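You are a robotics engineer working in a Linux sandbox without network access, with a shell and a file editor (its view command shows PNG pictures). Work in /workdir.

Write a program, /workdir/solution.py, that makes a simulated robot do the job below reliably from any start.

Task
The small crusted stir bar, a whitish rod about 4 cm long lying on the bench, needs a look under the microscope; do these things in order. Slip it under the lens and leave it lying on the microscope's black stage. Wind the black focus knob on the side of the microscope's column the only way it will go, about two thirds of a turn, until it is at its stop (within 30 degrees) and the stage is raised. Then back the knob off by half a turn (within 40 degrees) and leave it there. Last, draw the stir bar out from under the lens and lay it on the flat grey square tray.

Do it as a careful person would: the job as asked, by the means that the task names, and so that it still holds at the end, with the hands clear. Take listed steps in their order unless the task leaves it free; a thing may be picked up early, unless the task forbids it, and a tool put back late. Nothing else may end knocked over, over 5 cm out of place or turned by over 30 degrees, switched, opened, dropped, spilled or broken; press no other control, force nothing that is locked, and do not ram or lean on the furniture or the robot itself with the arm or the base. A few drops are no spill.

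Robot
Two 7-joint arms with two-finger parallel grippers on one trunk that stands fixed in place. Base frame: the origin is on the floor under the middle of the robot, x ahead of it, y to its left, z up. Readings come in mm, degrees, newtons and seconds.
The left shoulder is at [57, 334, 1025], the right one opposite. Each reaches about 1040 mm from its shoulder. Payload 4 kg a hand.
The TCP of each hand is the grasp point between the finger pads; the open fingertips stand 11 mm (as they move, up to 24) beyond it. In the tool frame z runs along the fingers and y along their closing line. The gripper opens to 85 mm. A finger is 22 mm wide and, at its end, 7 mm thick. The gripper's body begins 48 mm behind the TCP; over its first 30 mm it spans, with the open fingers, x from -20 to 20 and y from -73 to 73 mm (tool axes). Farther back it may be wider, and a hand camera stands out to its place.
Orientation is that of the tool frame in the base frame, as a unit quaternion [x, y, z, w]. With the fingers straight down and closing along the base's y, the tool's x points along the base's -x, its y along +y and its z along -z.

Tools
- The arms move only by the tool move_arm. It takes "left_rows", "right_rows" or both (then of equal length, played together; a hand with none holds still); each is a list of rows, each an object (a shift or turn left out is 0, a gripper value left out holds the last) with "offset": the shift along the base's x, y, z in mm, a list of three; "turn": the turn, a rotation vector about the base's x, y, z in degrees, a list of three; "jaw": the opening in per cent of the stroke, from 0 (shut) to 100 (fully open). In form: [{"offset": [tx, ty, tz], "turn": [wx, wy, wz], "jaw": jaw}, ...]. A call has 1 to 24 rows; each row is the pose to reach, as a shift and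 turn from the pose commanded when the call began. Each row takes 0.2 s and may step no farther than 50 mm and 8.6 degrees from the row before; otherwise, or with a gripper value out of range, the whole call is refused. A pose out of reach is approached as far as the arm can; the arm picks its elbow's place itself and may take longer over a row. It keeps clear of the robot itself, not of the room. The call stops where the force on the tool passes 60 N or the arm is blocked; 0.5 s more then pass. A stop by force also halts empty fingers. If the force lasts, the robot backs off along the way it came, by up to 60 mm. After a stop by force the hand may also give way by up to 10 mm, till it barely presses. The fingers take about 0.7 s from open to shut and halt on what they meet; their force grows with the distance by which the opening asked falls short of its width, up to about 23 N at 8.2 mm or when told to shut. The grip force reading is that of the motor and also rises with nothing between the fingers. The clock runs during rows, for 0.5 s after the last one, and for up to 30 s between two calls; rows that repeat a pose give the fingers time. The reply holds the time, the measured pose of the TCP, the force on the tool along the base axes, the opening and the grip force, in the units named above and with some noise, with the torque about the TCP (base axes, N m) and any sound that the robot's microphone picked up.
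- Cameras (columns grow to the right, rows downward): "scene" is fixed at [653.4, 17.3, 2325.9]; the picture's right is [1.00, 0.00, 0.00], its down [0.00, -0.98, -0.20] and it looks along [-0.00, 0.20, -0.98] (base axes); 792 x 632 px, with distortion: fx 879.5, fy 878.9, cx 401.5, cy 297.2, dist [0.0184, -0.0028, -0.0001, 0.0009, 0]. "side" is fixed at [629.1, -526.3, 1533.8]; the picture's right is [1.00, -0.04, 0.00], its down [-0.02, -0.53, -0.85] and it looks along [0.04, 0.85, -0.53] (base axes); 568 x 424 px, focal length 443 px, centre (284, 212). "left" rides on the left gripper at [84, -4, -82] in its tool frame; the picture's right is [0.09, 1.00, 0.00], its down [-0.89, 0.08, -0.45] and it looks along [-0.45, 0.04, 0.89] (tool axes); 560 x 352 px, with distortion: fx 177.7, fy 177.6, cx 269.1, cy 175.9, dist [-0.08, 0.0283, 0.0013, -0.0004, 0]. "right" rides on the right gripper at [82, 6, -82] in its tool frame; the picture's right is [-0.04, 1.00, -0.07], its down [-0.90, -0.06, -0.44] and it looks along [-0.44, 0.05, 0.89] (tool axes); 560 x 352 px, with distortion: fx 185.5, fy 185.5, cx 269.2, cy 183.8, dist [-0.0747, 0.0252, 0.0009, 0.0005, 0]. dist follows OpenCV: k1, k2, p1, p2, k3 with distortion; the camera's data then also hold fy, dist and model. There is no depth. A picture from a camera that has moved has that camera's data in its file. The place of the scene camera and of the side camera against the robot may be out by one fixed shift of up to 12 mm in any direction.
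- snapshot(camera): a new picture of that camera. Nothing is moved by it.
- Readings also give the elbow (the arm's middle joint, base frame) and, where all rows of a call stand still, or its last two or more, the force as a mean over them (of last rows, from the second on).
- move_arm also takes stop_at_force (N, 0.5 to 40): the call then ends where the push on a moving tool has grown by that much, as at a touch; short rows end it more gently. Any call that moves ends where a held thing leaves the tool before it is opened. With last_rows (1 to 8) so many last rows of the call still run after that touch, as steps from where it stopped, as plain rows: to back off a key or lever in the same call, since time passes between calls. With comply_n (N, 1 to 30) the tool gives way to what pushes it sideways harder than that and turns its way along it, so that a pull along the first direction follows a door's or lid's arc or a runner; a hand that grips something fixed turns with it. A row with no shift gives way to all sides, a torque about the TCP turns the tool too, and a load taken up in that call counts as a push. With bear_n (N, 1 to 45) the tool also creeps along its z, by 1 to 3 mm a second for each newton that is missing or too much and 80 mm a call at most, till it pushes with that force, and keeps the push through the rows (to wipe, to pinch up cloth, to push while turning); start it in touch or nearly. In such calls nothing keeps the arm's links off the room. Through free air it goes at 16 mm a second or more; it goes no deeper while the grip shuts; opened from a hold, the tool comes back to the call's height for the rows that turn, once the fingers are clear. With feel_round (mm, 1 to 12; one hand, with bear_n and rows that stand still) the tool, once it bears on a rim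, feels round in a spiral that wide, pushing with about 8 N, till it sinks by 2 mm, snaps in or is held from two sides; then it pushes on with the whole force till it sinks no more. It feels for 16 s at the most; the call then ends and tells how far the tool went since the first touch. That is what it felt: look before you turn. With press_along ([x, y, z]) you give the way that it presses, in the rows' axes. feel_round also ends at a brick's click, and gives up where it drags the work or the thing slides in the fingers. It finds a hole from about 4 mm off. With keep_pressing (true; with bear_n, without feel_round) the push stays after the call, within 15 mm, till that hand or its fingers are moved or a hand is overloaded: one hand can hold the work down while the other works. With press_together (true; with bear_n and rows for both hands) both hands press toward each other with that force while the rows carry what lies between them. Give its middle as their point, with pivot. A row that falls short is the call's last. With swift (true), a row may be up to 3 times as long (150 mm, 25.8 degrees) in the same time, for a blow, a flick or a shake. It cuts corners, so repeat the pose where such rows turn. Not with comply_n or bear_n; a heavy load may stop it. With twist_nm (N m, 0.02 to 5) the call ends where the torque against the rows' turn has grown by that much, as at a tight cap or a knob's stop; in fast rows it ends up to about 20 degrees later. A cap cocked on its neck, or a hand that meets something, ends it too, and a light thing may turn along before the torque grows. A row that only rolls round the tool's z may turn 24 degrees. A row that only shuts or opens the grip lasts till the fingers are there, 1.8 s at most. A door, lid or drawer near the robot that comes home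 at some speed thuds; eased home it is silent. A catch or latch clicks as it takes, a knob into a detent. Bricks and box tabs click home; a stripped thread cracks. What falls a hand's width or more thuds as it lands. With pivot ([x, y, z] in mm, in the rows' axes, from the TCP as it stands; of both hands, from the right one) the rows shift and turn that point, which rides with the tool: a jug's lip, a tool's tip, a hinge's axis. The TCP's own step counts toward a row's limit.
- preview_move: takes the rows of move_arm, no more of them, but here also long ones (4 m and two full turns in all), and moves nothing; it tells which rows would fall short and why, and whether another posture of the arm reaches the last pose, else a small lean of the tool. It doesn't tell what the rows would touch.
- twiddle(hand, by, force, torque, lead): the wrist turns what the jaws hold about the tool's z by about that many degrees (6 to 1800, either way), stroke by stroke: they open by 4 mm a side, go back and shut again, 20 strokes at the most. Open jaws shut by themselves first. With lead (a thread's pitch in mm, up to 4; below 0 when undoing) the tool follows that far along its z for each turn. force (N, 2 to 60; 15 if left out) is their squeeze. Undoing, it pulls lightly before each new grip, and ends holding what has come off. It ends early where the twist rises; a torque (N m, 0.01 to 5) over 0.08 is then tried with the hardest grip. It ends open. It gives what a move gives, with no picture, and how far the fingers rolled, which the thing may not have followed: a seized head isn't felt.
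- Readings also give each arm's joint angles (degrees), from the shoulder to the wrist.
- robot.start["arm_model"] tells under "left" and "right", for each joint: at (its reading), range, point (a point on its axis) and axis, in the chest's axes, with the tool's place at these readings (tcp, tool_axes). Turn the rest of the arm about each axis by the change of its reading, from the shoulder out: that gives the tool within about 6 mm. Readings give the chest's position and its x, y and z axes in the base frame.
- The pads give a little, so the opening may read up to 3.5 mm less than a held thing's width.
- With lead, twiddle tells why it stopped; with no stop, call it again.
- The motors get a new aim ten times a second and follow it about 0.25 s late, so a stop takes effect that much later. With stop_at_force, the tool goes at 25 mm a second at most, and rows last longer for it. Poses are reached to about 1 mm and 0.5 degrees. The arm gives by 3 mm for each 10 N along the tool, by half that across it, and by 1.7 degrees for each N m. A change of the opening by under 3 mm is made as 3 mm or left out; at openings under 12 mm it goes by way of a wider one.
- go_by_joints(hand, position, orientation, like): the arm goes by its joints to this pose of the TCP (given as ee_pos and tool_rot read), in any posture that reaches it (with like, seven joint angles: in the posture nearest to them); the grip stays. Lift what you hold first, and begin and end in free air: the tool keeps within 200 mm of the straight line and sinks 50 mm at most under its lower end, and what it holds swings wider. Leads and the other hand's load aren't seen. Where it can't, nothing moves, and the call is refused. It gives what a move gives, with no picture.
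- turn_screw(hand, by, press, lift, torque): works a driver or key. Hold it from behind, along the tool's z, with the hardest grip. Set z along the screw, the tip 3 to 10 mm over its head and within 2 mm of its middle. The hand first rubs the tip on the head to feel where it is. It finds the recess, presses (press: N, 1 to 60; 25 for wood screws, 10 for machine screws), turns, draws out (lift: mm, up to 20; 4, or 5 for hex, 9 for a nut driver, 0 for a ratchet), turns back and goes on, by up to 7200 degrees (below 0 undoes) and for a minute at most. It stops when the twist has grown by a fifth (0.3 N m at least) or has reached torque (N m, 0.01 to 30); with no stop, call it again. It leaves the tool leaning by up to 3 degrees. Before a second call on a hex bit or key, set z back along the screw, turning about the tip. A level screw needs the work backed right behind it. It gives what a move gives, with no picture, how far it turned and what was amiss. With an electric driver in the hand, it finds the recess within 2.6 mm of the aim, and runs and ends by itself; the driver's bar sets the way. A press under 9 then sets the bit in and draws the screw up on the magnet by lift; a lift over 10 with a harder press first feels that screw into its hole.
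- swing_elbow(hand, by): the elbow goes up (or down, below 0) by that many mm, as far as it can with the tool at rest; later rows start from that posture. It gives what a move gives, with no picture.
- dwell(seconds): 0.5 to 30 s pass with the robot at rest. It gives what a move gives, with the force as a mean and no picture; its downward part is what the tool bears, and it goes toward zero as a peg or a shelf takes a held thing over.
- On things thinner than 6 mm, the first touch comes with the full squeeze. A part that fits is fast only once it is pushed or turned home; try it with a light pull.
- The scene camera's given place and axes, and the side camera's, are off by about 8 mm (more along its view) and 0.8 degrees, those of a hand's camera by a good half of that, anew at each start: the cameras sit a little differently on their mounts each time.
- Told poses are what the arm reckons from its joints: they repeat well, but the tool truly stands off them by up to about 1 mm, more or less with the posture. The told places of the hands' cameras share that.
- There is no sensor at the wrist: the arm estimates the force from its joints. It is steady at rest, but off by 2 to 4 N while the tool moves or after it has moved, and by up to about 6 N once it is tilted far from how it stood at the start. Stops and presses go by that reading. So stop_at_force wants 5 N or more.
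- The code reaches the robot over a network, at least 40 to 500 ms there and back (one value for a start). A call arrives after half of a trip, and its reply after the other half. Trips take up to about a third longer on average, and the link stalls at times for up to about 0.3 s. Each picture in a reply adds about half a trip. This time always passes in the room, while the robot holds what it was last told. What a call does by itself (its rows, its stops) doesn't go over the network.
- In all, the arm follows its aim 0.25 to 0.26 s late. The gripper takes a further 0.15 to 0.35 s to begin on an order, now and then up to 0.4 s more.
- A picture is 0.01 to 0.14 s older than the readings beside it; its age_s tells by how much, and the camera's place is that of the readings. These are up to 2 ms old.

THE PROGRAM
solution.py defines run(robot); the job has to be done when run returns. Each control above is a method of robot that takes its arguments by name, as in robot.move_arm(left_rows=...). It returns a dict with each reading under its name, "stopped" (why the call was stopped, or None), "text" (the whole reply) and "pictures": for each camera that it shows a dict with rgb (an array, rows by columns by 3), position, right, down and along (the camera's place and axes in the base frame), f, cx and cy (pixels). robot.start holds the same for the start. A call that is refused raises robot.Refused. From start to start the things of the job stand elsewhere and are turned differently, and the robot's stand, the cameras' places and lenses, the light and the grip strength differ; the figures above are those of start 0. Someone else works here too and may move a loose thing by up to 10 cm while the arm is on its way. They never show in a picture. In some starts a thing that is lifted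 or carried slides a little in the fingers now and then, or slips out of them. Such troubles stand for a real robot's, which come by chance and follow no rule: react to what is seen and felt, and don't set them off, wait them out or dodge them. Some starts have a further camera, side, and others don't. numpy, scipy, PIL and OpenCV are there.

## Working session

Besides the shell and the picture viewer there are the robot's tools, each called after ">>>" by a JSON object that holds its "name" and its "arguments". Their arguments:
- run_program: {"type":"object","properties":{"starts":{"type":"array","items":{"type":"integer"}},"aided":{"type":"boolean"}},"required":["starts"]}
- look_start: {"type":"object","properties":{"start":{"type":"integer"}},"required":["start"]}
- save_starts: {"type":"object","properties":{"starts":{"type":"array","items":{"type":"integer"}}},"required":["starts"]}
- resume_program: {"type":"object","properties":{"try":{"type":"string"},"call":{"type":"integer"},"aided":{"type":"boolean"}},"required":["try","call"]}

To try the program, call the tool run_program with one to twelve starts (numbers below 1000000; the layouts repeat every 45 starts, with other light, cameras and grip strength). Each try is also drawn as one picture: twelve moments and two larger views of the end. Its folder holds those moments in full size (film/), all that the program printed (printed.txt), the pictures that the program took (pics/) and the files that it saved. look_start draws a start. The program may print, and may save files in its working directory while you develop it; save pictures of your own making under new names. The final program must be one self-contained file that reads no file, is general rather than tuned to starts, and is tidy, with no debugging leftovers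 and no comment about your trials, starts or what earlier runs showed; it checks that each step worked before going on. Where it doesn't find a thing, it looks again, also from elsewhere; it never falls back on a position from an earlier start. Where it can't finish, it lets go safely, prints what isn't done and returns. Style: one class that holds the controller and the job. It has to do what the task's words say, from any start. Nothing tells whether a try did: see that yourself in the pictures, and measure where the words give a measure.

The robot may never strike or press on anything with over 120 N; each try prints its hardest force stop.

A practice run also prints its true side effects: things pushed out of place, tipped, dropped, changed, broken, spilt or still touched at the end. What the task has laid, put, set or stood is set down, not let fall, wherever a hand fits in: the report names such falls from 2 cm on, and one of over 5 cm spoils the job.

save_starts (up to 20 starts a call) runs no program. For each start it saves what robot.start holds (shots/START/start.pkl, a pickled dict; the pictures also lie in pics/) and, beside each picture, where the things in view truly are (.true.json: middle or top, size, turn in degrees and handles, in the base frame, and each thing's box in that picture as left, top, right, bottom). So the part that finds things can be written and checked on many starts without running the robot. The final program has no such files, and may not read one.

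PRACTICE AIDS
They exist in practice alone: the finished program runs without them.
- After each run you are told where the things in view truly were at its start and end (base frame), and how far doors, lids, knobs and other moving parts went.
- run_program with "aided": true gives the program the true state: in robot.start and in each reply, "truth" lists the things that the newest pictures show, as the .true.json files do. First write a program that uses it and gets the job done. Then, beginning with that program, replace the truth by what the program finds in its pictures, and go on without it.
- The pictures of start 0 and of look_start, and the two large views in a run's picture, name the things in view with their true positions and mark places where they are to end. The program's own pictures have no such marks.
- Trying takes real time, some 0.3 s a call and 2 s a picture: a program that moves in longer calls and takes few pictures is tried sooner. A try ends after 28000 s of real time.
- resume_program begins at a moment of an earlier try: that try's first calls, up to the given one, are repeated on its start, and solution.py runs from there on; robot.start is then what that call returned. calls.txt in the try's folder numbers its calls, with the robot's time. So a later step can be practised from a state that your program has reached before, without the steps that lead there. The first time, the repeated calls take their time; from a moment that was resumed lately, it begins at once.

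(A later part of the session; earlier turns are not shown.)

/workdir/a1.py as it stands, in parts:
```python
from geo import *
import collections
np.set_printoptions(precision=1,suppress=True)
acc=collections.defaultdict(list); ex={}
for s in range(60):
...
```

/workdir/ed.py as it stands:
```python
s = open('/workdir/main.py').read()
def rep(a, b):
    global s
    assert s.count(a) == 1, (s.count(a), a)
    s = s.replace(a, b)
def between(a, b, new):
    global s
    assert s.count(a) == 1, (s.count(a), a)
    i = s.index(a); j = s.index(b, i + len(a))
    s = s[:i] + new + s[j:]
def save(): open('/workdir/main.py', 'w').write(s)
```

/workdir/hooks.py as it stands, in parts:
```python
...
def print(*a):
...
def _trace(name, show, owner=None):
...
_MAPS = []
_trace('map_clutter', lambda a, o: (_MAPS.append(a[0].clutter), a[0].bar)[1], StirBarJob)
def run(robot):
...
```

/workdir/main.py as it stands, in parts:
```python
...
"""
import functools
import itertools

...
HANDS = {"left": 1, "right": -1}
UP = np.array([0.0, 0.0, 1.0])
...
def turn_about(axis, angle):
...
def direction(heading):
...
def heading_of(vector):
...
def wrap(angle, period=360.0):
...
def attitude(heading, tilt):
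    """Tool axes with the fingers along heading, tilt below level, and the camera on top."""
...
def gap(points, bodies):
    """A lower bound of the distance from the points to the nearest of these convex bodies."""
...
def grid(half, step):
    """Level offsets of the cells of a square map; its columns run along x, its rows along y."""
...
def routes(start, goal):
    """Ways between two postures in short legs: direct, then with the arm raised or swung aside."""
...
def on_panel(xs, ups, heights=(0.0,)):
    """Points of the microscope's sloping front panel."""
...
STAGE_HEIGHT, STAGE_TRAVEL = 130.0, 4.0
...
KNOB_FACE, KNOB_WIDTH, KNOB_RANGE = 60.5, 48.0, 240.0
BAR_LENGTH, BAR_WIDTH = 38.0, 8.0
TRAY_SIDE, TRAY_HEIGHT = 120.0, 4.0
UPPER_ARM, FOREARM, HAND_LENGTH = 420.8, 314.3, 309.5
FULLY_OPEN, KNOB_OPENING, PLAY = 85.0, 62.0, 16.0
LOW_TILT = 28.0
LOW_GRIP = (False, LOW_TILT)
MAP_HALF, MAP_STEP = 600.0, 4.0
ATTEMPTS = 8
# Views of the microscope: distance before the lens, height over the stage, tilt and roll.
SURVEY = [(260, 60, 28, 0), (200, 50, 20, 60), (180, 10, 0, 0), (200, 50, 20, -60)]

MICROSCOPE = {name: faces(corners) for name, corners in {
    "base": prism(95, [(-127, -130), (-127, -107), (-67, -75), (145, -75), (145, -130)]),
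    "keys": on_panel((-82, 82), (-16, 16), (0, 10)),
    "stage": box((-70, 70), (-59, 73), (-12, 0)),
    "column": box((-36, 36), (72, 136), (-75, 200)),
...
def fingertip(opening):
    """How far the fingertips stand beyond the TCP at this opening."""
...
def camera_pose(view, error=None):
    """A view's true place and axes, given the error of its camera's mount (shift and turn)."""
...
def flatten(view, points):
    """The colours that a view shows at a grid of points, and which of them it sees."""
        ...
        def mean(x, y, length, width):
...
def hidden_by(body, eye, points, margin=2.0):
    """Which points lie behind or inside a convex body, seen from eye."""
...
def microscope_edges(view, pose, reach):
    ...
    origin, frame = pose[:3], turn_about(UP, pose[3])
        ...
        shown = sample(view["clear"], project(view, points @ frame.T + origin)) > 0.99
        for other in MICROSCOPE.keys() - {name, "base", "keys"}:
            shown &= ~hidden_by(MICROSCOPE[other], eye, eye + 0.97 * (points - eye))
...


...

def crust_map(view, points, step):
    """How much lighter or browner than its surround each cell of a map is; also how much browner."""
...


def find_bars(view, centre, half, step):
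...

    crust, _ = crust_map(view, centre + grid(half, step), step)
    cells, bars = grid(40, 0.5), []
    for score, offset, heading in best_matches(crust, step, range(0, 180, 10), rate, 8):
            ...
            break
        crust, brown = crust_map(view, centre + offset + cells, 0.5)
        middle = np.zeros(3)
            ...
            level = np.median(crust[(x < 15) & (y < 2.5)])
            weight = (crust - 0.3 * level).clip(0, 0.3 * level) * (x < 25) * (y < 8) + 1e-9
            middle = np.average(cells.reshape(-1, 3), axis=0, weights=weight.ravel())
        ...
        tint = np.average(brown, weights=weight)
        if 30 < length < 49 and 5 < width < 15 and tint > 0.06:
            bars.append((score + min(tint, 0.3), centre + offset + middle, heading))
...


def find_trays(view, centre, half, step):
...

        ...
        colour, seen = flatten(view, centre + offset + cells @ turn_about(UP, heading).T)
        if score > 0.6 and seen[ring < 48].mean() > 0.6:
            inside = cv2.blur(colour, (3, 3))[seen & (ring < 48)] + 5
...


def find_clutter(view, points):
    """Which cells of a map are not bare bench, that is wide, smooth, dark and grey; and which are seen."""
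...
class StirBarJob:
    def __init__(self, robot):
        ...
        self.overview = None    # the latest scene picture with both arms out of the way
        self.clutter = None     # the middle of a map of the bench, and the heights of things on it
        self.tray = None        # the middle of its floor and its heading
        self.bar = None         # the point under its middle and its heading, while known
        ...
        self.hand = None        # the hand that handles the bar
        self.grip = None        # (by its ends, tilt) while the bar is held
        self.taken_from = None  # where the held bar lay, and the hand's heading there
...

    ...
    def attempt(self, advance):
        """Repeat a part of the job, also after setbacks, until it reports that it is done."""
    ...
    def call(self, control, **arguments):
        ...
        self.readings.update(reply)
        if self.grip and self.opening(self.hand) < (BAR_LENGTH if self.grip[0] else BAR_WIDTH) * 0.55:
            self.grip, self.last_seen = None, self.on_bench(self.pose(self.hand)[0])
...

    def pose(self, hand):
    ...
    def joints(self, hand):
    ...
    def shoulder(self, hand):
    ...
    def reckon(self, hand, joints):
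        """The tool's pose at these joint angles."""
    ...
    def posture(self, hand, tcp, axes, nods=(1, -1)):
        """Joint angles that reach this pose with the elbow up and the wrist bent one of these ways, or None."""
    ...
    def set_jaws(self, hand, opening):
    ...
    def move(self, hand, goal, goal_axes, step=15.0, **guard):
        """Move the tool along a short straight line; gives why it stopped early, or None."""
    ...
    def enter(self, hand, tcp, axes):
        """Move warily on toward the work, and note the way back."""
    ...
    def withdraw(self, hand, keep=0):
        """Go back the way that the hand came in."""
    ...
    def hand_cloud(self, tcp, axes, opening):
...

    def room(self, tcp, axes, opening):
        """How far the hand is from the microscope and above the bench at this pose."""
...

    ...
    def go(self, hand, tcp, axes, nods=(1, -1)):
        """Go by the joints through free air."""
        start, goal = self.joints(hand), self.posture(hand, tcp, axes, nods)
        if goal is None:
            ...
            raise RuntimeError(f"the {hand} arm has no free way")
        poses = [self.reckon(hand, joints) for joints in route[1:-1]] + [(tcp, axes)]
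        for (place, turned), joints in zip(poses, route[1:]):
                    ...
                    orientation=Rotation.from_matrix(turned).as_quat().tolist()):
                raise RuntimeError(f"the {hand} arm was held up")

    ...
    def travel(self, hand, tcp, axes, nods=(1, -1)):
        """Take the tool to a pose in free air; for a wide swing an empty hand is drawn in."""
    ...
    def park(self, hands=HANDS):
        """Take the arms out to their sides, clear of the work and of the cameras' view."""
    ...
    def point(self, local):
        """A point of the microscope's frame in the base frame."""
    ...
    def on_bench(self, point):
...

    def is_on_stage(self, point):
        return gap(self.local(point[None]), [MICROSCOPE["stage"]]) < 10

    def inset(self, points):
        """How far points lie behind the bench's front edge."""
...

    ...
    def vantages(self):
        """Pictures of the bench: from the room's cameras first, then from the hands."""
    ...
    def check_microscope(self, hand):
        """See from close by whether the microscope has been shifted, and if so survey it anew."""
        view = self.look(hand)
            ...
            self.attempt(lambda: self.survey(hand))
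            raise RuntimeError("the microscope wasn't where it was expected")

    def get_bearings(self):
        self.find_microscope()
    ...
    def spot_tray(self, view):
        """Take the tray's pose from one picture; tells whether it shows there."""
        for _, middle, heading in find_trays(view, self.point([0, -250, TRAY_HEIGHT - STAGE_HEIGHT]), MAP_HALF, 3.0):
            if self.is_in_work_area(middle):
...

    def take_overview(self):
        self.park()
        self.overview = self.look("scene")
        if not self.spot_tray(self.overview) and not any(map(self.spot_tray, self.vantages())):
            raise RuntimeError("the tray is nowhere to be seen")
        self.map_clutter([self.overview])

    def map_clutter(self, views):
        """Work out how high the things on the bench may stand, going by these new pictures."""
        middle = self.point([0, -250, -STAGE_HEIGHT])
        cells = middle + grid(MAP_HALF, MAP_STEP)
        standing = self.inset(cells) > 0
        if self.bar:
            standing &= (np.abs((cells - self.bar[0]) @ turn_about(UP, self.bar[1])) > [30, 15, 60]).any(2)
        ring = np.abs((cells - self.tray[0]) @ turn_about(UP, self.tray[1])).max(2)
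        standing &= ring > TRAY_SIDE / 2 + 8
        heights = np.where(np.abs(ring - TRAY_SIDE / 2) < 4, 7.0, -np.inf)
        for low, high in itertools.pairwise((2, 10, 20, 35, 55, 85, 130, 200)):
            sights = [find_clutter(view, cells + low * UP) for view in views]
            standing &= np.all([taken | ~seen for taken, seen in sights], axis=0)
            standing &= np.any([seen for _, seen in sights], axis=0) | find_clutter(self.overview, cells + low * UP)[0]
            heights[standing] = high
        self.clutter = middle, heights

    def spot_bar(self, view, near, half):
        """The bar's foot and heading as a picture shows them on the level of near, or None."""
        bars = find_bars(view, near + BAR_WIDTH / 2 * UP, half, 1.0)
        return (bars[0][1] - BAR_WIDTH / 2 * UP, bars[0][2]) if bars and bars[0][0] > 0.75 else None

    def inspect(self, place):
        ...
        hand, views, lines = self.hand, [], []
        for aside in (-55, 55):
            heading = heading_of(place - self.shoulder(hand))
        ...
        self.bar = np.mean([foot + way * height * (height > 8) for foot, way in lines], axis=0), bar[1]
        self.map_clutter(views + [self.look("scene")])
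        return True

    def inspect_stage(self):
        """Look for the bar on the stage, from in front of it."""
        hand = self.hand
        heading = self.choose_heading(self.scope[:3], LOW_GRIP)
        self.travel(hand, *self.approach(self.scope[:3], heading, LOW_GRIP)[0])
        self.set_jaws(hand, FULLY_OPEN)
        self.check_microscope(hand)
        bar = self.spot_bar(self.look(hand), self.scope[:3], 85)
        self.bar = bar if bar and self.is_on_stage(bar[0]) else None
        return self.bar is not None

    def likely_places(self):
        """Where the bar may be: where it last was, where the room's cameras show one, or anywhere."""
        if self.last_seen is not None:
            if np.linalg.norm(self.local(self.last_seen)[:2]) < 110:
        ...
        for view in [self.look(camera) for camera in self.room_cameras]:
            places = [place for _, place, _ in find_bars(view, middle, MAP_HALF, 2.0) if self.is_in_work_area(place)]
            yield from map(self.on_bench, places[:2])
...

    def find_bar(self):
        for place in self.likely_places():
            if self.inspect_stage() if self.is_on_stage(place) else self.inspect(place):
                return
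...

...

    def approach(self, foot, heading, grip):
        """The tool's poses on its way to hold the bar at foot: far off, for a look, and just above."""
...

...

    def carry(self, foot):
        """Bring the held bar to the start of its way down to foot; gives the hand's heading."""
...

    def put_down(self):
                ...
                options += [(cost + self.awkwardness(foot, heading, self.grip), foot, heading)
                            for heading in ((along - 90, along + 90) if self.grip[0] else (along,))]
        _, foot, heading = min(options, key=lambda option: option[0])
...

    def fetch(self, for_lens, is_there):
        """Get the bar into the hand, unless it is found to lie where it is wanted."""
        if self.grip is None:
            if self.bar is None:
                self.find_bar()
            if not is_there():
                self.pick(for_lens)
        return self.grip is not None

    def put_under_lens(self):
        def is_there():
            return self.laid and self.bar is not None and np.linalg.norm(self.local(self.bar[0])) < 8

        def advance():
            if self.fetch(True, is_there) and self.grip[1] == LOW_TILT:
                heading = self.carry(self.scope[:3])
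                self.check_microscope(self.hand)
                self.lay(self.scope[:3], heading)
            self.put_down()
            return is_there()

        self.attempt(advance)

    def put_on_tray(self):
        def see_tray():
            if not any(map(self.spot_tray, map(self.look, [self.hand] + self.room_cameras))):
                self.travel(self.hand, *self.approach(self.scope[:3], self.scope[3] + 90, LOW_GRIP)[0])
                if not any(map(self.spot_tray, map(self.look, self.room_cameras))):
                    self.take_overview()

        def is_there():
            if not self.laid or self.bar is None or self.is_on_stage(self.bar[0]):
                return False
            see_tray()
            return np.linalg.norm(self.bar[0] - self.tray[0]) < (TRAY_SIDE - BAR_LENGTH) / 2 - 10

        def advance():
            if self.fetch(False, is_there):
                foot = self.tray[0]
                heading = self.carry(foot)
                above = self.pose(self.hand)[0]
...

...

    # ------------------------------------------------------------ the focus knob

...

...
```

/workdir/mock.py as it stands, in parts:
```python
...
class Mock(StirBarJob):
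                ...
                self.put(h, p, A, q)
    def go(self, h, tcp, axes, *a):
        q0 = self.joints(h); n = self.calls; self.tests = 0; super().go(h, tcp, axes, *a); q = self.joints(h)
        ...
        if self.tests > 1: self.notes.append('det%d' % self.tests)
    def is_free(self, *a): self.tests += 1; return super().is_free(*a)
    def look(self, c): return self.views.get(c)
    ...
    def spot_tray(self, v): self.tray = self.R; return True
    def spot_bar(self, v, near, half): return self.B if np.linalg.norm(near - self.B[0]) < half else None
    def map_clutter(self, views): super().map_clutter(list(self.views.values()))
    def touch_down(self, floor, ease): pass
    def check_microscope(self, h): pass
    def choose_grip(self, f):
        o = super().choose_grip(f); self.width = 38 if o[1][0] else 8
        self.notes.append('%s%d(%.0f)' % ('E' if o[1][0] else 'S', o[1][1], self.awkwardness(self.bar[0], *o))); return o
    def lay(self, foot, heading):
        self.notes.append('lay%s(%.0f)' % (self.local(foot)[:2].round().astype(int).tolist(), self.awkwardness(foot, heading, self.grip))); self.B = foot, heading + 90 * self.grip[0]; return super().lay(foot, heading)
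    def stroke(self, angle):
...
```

View /workdir/my/v.png

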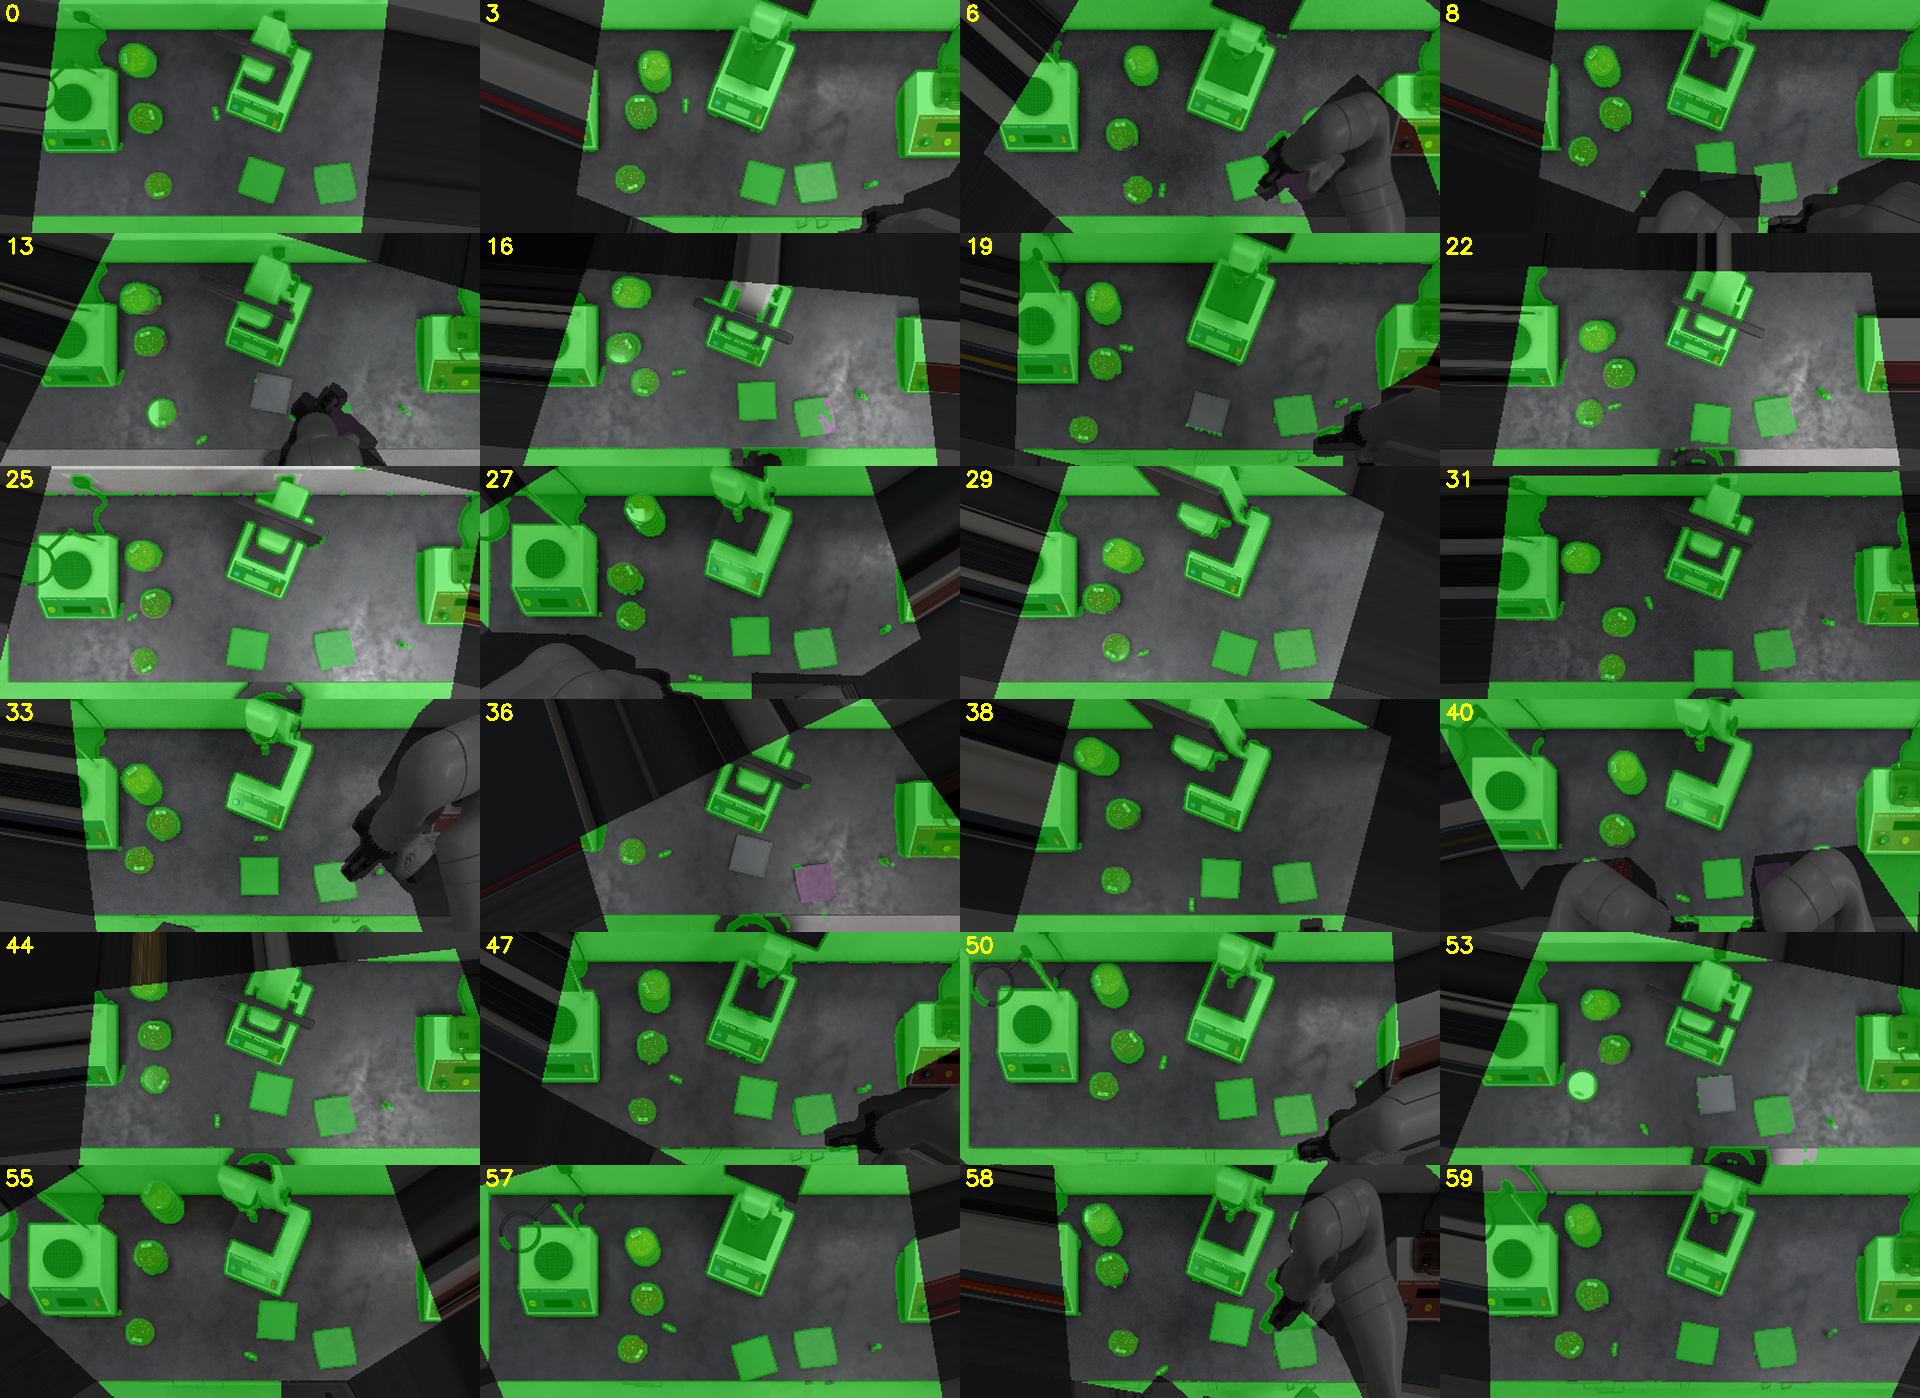

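```bash
cd /workdir && python3 - <<'EOF'
from ed import *
import ed
rep("import functools\n", "import collections\nimport functools\n")
rep("LOW_TILT = 28.0\nLOW_GRIP = (False, LOW_TILT)\n", "")
rep("MAP_HALF, MAP_STEP = 600.0, 4.0\nATTEMPTS = 8\n", "SEARCH_HALF, MAP_HALF, MAP_STEP = 600.0, 860.0, 4.0\nATTEMPTS = 12\n")
rep('''
MICROSCOPE = {name''', '''
# A hold on the bar: across it or by its ends, the fingers' tilt, and how far they end short of its middle.
Grip = collections.namedtuple("Grip", "width tilt short")
LOW_GRIP = Grip(BAR_WIDTH, 28, 4)
GRIPS = [Grip(BAR_WIDTH, tilt, short) for tilt in (28, 21, 15) for short in (4, 12)]
GRIPS += [Grip(BAR_LENGTH, tilt, -2) for tilt in (28, 21, 15)]
GRIPS += [Grip(width, tilt, short) for width in (BAR_WIDTH, BAR_LENGTH)
          for tilt, short in ((45, 0), (60, 2), (75, 6), (89, 11))]

MICROSCOPE = {name''')
rep('''    "keys": on_panel((-82, 82), (-16, 16), (0, 10)),
''', '''    "key": on_panel((-82, -54), (-16, 16), (0, 10)),
    "switch": on_panel((58, 84), (-16, 16), (0, 10)),
''')
rep('{name, "base", "keys"}', '{name, "base", "key", "switch"}')
# ---- bars
between("def crust_map(", "    cells, bars = grid(40, 0.5), []", '''def crust_map(view, points, step, smear):
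    """How much lighter or browner than its surround each cell of a map is; also how much browner."""
    colour, seen = flatten(view, points)
    ground = cv2.medianBlur(colour.clip(0, 255).astype(np.uint8), int((31 + 2 * smear) / step) | 1).astype(np.float32)
    excess = (colour - ground) / (0.5 * ground.mean(2, keepdims=True) + 30)
    plain = seen & (ground[..., 2] > 0.65 * ground[..., 0] - 6)
    brown = (excess[..., 0] - excess[..., 2]) * plain
    return (excess[..., 0].clip(0) * plain + 1.5 * brown.clip(0)).clip(0, 0.9), brown


def find_bars(view, centre, half, step):
    """Rods like the stir bar at the height of centre, best first, as (score, middle, heading)."""
    def rate(mean):
        inside = np.min([mean(x, 0, 11, 5) for x in (-12, 0, 12)], axis=0)
        around = [mean(x, side * (11 + smear / 2), 20, 4) for x in (-10, 10) for side in (-1, 1)]
        around += [mean(side * (27 + smear / 2), 0, 5, 7) for side in (-1, 1)]
        return inside - 1.3 * np.max(around, axis=0)

    sight = camera_pose(view)[0] - centre
    smear = min(BAR_WIDTH * (np.linalg.norm(sight) / abs(sight[2]) - 1), 14)  # a slanting view widens the bar
    crust, _ = crust_map(view, centre + grid(half, step), step, smear)
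''')
rep("crust_map(view, centre + offset + cells, 0.5)", "crust_map(view, centre + offset + cells, 0.5, smear)")
rep("(x < 25) * (y < 8)", "(x < 25 + smear / 2) * (y < 8 + smear / 2)")
rep("if 30 < length < 49 and 5 < width < 15 and", "if 30 < length < 49 + smear and 5 < width < 15 + smear and")
rep("if score > 0.6 and seen", "if score > 0.82 and seen")
ed.s = ed.s.replace("STAGE_HEIGHT]), MAP_HALF, 3.0)", "STAGE_HEIGHT]), SEARCH_HALF, 3.0)").replace("middle, MAP_HALF, 2.0)", "middle, SEARCH_HALF, 2.0)")
# ---- maps
rep("        self.clutter = None     # the middle of a map of the bench, and the heights of things on it\n",
"""        self.cells = None       # the places of a map's cells on the bench
        self.heights = None     # how high things may stand on them
        self.leeway = None      # how far they are from bulky things and from what is out of sight
""")
between("    def room(self", "    def go(self", '''    def read_map(self, layer, points):
        columns, rows, _ = ((points - self.cells[0, 0]) / MAP_STEP).round().astype(int).clip(0, len(layer) - 1).T
        return layer[rows, columns]

    def room(self, tcp, axes, opening):
        """How far the hand is at this pose from the microscope, the bench and bulky things."""
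        cloud = self.hand_cloud(tcp, axes, opening)
        local = self.local(cloud)
        leeway = MAP_HALF if self.leeway is None else self.read_map(self.leeway, cloud).min()
        return np.array([gap(local, MICROSCOPE.values()), local[:, 2].min() + STAGE_HEIGHT, leeway])

    def choose_route(self, hand, start, goal):
        """The most direct way on which the hand has room to spare, or as much as at its ends."""
        tight = []
        for route in routes(start, goal):
            if self.scope is None:
                return route
            postures = np.vstack([np.linspace(a, b, 9) for a, b in itertools.pairwise(route)])
            rooms = np.array([self.room(*self.reckon(hand, joints), self.opening(hand)) for joints in postures])
            lack = np.min([rooms[0], rooms[-1], [35, 110, 70]], axis=0) - [6, 6, 20] - rooms.min(0)
            if np.all(lack < 0):
                return route
            if np.all(lack[:2] < 0):
                tight.append((lack[2] + len(tight), len(tight), route))
        if not tight:
            raise RuntimeError(f"the {hand} arm has no free way")
        return min(tight)[2]

''')
between("        start, goal = self.joints(hand), self.posture(hand, tcp, axes, nods)", "        poses = [self.reckon", '''        goal = self.posture(hand, tcp, axes, nods)
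        if goal is None:
            raise RuntimeError(f"a pose is out of the {hand} arm's reach")
        route = self.choose_route(hand, self.joints(hand), goal)
''')
rep('''                raise RuntimeError(f"the {hand} arm was held up")''', '''                self.mishaps.append((tcp, axes))
                raise RuntimeError(f"the {hand} arm was held up")''')
between("    def is_on_stage(self", "    def inset(", '''    def under_lens(self):
        return self.point([0, 0, STAGE_TRAVEL * abs(self.wound) / KNOB_RANGE])

    def is_on(self, point, *parts):
        return gap(self.local(point[None]), [MICROSCOPE[part] for part in parts]) < 10 < self.height(point)

    def height(self, point):
        return point[2] - self.scope[2] + STAGE_HEIGHT

''')
between("    def take_overview(self", "    def spot_bar(", '''    def take_overview(self):
        """Find the tray and map the bench, with both arms out of the way."""
        self.park()
        self.overview = self.look("scene")
        if not self.spot_tray(self.overview) and not any(map(self.spot_tray, self.vantages())):
            raise RuntimeError("the tray is nowhere to be seen")
        self.cells = self.point([0, -250, -STAGE_HEIGHT]) + grid(MAP_HALF, MAP_STEP)
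        taken, seen = find_clutter(self.overview, self.cells)
        doubtful = (taken | ~seen) & (self.inset(self.cells) > 0)
        doubtful &= np.linalg.norm(self.cells - self.on_bench(self.scope), axis=2) > 350
        cores = distance_transform_edt(doubtful, MAP_STEP) > 75
        self.leeway = distance_transform_edt(~cores, MAP_STEP) - 75
        self.map_heights([self.overview])

    def map_heights(self, views):
        """Work out from new pictures how high things other than the bar and the microscope may stand."""
        ring = np.abs((self.cells - self.tray[0]) @ turn_about(UP, self.tray[1])).max(2)
        standing = (self.inset(self.cells) > 8) & (ring > TRAY_SIDE / 2 + 14)
        standing &= (np.abs(self.local(self.cells)[..., :2]) > [120, 152]).any(2)
        if self.bar:
            standing &= (np.abs((self.cells - self.bar[0]) @ turn_about(UP, self.bar[1]))[..., :2] > [34, 19]).any(2)
        self.heights = np.where(np.abs(ring - TRAY_SIDE / 2) < 4, 7.0, -np.inf)
        for low, high in itertools.pairwise((2, 10, 20, 35, 55, 85, 130, 200)):
            level = self.cells + low * UP
            taken, seen = np.array([find_clutter(view, level) for view in views]).swapaxes(0, 1)
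            standing &= (taken | ~seen).all(0) & (seen.any(0) | find_clutter(self.overview, level)[0])
            self.heights[standing] = high

''')
rep("self.map_clutter(views + ", "self.map_heights(views + ")
rep("for aside in (-55, 55):", "for aside in (-42, 42):")
between("    def inspect_stage(self", "    def likely_places", '''    def inspect_stage(self):
        """Look for the bar on the stage from in front of it, and round either side of the lens."""
        hand, middle = self.hand, self.under_lens()
        tcp, axes = self.approach(middle, self.choose_heading(middle, LOW_GRIP), LOW_GRIP)[0]
        for aside in (0, -60, 60):
            self.travel(hand, tcp + aside * axes[:, 1], axes)
            self.set_jaws(hand, FULLY_OPEN)
            bar = self.spot_bar(self.check_microscope(hand), middle, 95)
            if bar and self.is_on(bar[0], "stage"):
                self.bar = bar
                return True
        return False

''')
rep('''            raise RuntimeError("the microscope wasn't where it was expected")
''', '''            raise RuntimeError("the microscope wasn't where it was expected")
        return view
''')
rep('"""See from close by whether the microscope has been shifted, and if so survey it anew."""', '"""A close picture of the microscope; if that has been shifted, it is surveyed anew."""')
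between("    def approach(self", "    def carry(self", '''    def holding(self, foot, heading, grip, back=0.0, height=0.0):
        """The tool's pose that holds the bar lying at foot, or a pose behind and above that."""
        axes = attitude(heading, grip.tilt)
        tip = foot - (grip.short + back) * direction(heading) + height * UP
        return tip - axes @ [-FINGER_WIDTH / 2, 0, fingertip(grip.width)], axes

    def approach(self, foot, heading, grip):
        """The tool's poses on its way to hold the bar at foot: far off, for a look, and just above."""
        way = ((110, 25), (42, 9), (0, 4.5)) if self.is_on(foot, "stage", "base") else ((0, 115), (10, 35), (0, 10))
        return [self.holding(foot, heading, grip, back, height) for back, height in way]

    def awkwardness(self, foot, heading, grip):
        """A cost of holding the bar so, for strained joints and things in the way; inf if impossible."""
        opening, poses = grip.width + PLAY, self.approach(foot, heading, grip)
        postures = [self.posture(self.hand, *pose) for pose in poses]
        if any(joints is None for joints in postures) or self.room(*poses[0], FULLY_OPEN)[0] < 10:
            return np.inf
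        bodies = [body for name, body in MICROSCOPE.items() if name not in ("stage", "base") or not self.is_on(foot, name)]
        clouds = [self.hand_cloud(*pose, opening) for pose in poses[1:] + [self.holding(foot, heading, grip)]]
        room = gap(self.local(np.vstack(clouds + [(clouds[0] + clouds[1]) / 2])), bodies)
        if room < 2.5:
            return np.inf
        strain = (np.abs(np.abs(postures)[:, 3:] - [75, 0, 0, 0]) - [50, 110, 85, 110]).clip(0).sum(1).max()
        mishaps = sum(np.linalg.norm(tcp - foot) < 160 and axes[:, 2] @ poses[0][1][:, 2] > 0.98 for tcp, axes in self.mishaps)
        hits = np.sum(self.height(clouds[2].T) < self.read_map(self.heights, clouds[2]))
        overhang = max(-30 - self.read_map(self.leeway, clouds[2]).min(), 0)
        clutter = 0 if self.is_on(foot, "stage") else 3 * np.sqrt(hits) + overhang / 10
        return strain / 8 + 4 * mishaps + clutter + max(12 - room, 0) / 3

    def crookedness(self, foot, heading):
        """A cost of a low hand that doesn't point the way of its arm."""
        return (wrap(heading - heading_of(foot - self.shoulder(self.hand))) / 45) ** 2

    def choose_heading(self, foot, grip):
        """The easiest heading of the hand for laying the bar at foot; on the stage, rather from its front."""
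        cost, heading = min(
            (self.awkwardness(foot, heading, grip) + self.crookedness(foot, heading)
             + self.is_on(foot, "stage") * (wrap(heading - self.scope[3] - 90) / 26) ** 2, heading)
            for heading in heading_of(foot - self.shoulder(self.hand)) + np.arange(-90, 91, 5))
        if cost == np.inf:
            raise RuntimeError("there is no way to lay the stir bar there")
        return heading

    def choose_grip(self, for_lens):
        """The easiest way to take the bar, as (aim, heading, grip); only a low hand fits under the lens.

        Fingers that come askew meet the bar where it lies and turn it into line as they shut.
        """
        foot, along = self.bar
        on_stage, options = self.is_on(foot, "stage"), []
        for grip, half_turn, skew in itertools.product(GRIPS, (0, 180), range(-32, 33, 8)):
            by_ends = grip.width == BAR_LENGTH
            if (on_stage or grip.tilt >= LOW_GRIP.tilt) and (abs(skew) <= 8 or on_stage and not by_ends):
                heading = along + 90 * by_ends + half_turn + skew
                aim = foot + (grip.short + 4) * (direction(heading) - direction(heading - skew)) * on_stage
                cost = self.awkwardness(aim, heading, grip) + abs(skew) / 5 + by_ends * (6 + abs(skew))
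                cost += self.crookedness(foot, heading) * np.cos(np.radians(grip.tilt))
                if grip.tilt > LOW_GRIP.tilt:
                    cost += 2.5 if for_lens else 0.7
                else:
                    cost += (LOW_GRIP.tilt - grip.tilt) / 6 + max(grip.short - LOW_GRIP.short, 0) / 3
                options.append((cost, aim, heading, grip))
        cost, *choice = min(options, key=lambda option: option[0])
        if cost == np.inf:
            self.bar = None
            raise RuntimeError("there is no way to take hold of the stir bar")
        return choice

    def touch_down(self, floor, ease):
        """Lower the hand until it feels the surface at about this height, and ease off."""
        hand = self.hand
        self.way_back[hand].append(self.pose(hand))
        for _ in range(3):
            tcp, axes = self.pose(hand)
            height = tcp[2] + axes[2] @ [-FINGER_WIDTH / 2, 0, fingertip(self.opening(hand))] - floor
            felt = self.move(hand, tcp - (height + 10) * UP, axes, step=0.8, stop_at_force=6)
            if felt and height - (tcp - self.pose(hand)[0])[2] < 6:
                self.move(hand, self.pose(hand)[0] + ease * UP, axes)
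                return
        self.mishaps.append(self.pose(hand))
        raise RuntimeError("the fingers felt no surface where it should be")

    def look_again(self, foot, along):
        """How far the bar lies from this place and heading, seen from close by, unless the lens hides it."""
        view = self.look(self.hand)
        seen = self.spot_bar(view, foot, 45)
        axis = foot + np.outer(np.arange(-30, 31, 5), direction(along))
        if hidden_by(MICROSCOPE["lens"], self.local(camera_pose(view)[0]), self.local(axis), margin=4).any():
            seen = foot, along
        if seen is None or np.linalg.norm(seen[0] - foot) > 9 or abs(wrap(seen[1] - along, 180)) > 14:
            raise RuntimeError("the stir bar isn't where it was")
        return seen[0] - foot, wrap(seen[1] - along, 180)

    def pick(self, for_lens):
        """Take the bar up from where it lies."""
        hand, (aim, heading, grip) = self.hand, self.choose_grip(for_lens)
        bar, self.bar, self.last_seen = self.bar, None, aim
        poses = self.approach(aim, heading, grip)
        self.travel(hand, *poses[0])
        self.set_jaws(hand, grip.width + PLAY)
        self.enter(hand, *poses[1])
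        shift, turn = self.look_again(*bar)
        self.taken_from = aim + shift, heading + turn
        self.enter(hand, *self.approach(*self.taken_from, grip)[2])
        lengthening = fingertip(grip.width) - fingertip(grip.width + PLAY)
        self.touch_down(aim[2], 0.8 + lengthening * np.sin(np.radians(grip.tilt)))
        self.set_jaws(hand, 0)
        if abs(self.opening(hand) - grip.width) > 3.5:
            self.mishaps.append(self.pose(hand))
            self.set_jaws(hand, grip.width + PLAY)
            raise RuntimeError("the fingers missed the stir bar")
        self.grip, self.laid = grip, False
        if not self.is_on(aim, "stage", "base"):
            del self.way_back[hand][1:]
        self.withdraw(hand)
        self.grip = grip._replace(tilt=max(grip.tilt, LOW_GRIP.tilt))

    def lay(self, foot, heading):
        """Set the held bar down at foot, let go, and see where it lies."""
        hand, poses = self.hand, self.approach(foot, heading, self.grip)
        self.enter(hand, *poses[1])
        self.enter(hand, *poses[2])
        self.touch_down(foot[2], 0.6)
        self.grip, self.last_seen, self.laid = None, foot, True
        self.set_jaws(hand, self.opening(hand) + PLAY + 2)
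        self.withdraw(hand, keep=1)
        self.bar = self.spot_bar(self.look(hand), foot, 45)
        self.withdraw(hand)

''')
rep("FULLY_OPEN, KNOB_OPENING, PLAY = 85.0, 62.0, 16.0", "FINGER_WIDTH, FULLY_OPEN, KNOB_OPENING, PLAY = 22.0, 85.0, 62.0, 16.0")
rep("if self.grip[0] else (along,))", "if self.grip.width == BAR_LENGTH else (along,))")
rep("(BAR_LENGTH if self.grip[0] else BAR_WIDTH) * 0.55", "0.55 * self.grip.width")
rep("# (by its ends, tilt) while the bar is held", "# how the bar is held, if it is")
rep("self.inspect_stage() if self.is_on_stage(place)", 'self.inspect_stage() if self.is_on(place, "stage")')
between("    def fetch(self", "    # ------------------------------------------------------------ the focus knob", '''    def fetch(self, for_lens, is_there):
        """Get the bar into the hand, unless it lies where it is wanted and was set down there, not let fall."""
        if self.grip is None:
            if self.bar is None:
                self.find_bar()
            if not (self.laid and is_there(self.bar[0])):
                self.pick(for_lens)
        return self.grip is not None

    def put_under_lens(self):
        def is_there(foot):
            return np.linalg.norm(foot - self.under_lens()) < 8

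        def advance():
            if not self.fetch(True, is_there):
                return True
            if self.grip.tilt > LOW_GRIP.tilt:
                self.put_down()
            else:
                heading = self.carry(self.under_lens())
                self.check_microscope(self.hand)
                self.lay(self.under_lens(), heading)
            return False

        self.attempt(advance)

    def put_on_tray(self):
        def is_there(foot):
            if self.is_on(foot, "stage"):
                return False
            self.take_overview()
            return np.linalg.norm(foot - self.tray[0]) < (TRAY_SIDE - BAR_LENGTH) / 2 - 10

        def advance():
            if not self.fetch(False, is_there):
                return True
            foot = self.tray[0]
            heading = self.carry(foot)
            if any(map(self.spot_tray, map(self.look, self.room_cameras))) and np.linalg.norm(self.tray[0] - foot) > 15:
                raise RuntimeError("the tray isn't where it was")
            self.lay(foot, heading)
            return False

        self.bar = None
        self.take_overview()
        self.attempt(advance)

''')
save()
s=open('mock.py').read()
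s=s.replace("def is_free(self, *a): self.tests += 1; return super().is_free(*a)","""def choose_route(self, h, a, b):
        r = super().choose_route(h, a, b); self.tests = 1 + [x.shape == r.shape and np.allclose(x, r) for x in routes(a, b)].index(True); return r""")
s=s.replace("map_clutter","map_heights").replace("self.width = 38 if o[1][0] else 8","self.width = o[2].width").replace("('E' if o[1][0] else 'S', o[1][1], self.awkwardness(self.bar[0], *o))","('E' if o[2].width > 9 else 'S', o[2].tilt, self.awkwardness(*o))").replace("90 * self.grip[0]","90 * (self.grip[0] > 9)")
s=s.replace("def check_microscope(self, h): pass","def check_microscope(self, h): pass\n    def look_again(self, *a): return np.zeros(3), 0")
open('mock.py','w').write(s)
s=open('hooks.py').read()
s=s.replace("_trace('map_clutter', lambda a, o: (_MAPS.append(a[0].clutter)","_trace('map_heights', lambda a, o: (_MAPS.append((a[0].cells[0,0], a[0].heights.astype(np.float16), a[0].leeway.astype(np.float16)))")
open('hooks.py','w').write(s)
EOF
cat > t8.py <<'EOF'
from mock import *
def prep(s):
    j=Mock(s); j.scope=j.T; j.edge=j.E
    before=j.point([0,-300,0]); j.hand=min(HANDS,key=lambda h:np.linalg.norm(before-j.shoulder(h))-50*HANDS[h]); j.take_overview(); return j
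def one(s):
    j=prep(s); h=j.choose_heading(j.T[:3],LOW_GRIP); out=[f'{s} heading {wrap(h-j.T[3]-90):.0f}']; t0=time.process_time(); n=0
    for y in (52,44,36,28,20,10,-10,-40):
        row=f'{y:4d}'
        for x in (-60,-45,-30,-15,0,15,30,45,60):
            j.bar=j.point([x,y,0]),h; n+=1
            try:
                a,hd,g=StirBarJob.choose_grip(j,False); row+=f' {g.tilt:2d}/{g.short:2d}/{wrap(hd-h,180):3.0f}'
            except RuntimeError: row+='     -    '
        out.append(row)
    return '\n'.join(out)+f'  {(time.process_time()-t0)/n:.1f}s'
if __name__=='__main__':
    from multiprocessing import Pool
    for r in Pool().imap(one,[int(a) for a in sys.argv[1:]]): print(r)
EOF
export OMP_NUM_THREADS=1 OPENBLAS_NUM_THREADS=1; python3 t8.py 0 19 6 25
```

```text
multiprocessing.pool.RemoteTraceback: 
"""
Traceback (most recent call last):
  File "/workdir/t8.py", line 6, in one
    j=prep(s); h=j.choose_heading(j.T[:3],LOW_GRIP); out=[f'{s} heading {wrap(h-j.T[3]-90):.0f}']; t0=time.process_time(); n=0
  File "/workdir/t8.py", line 4, in prep
    before=j.point([0,-300,0]); j.hand=min(HANDS,key=lambda h:np.linalg.norm(before-j.shoulder(h))-50*HANDS[h]); j.take_overview(); return j
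                                                                                                                 ~~~~~~~~~~~~~~~^^
  File "/workdir/main.py", line 843, in take_overview
    cores = distance_transform_edt(doubtful, MAP_STEP) > 75
            ^^^^^^^^^^^^^^^^^^^^^^
NameError: name 'distance_transform_edt' is not defined
"""

The above exception was the direct cause of the following exception:

Traceback (most recent call last):
  File "/workdir/t8.py", line 18, in <module>
    for r in Pool().imap(one,[int(a) for a in sys.argv[1:]]): print(r)
             ~~~~~~~~~~~^^^^^^^^^^^^^^^^^^^^^^^^^^^^^^^^^^^^
NameError: name 'distance_transform_edt' is not defined
```

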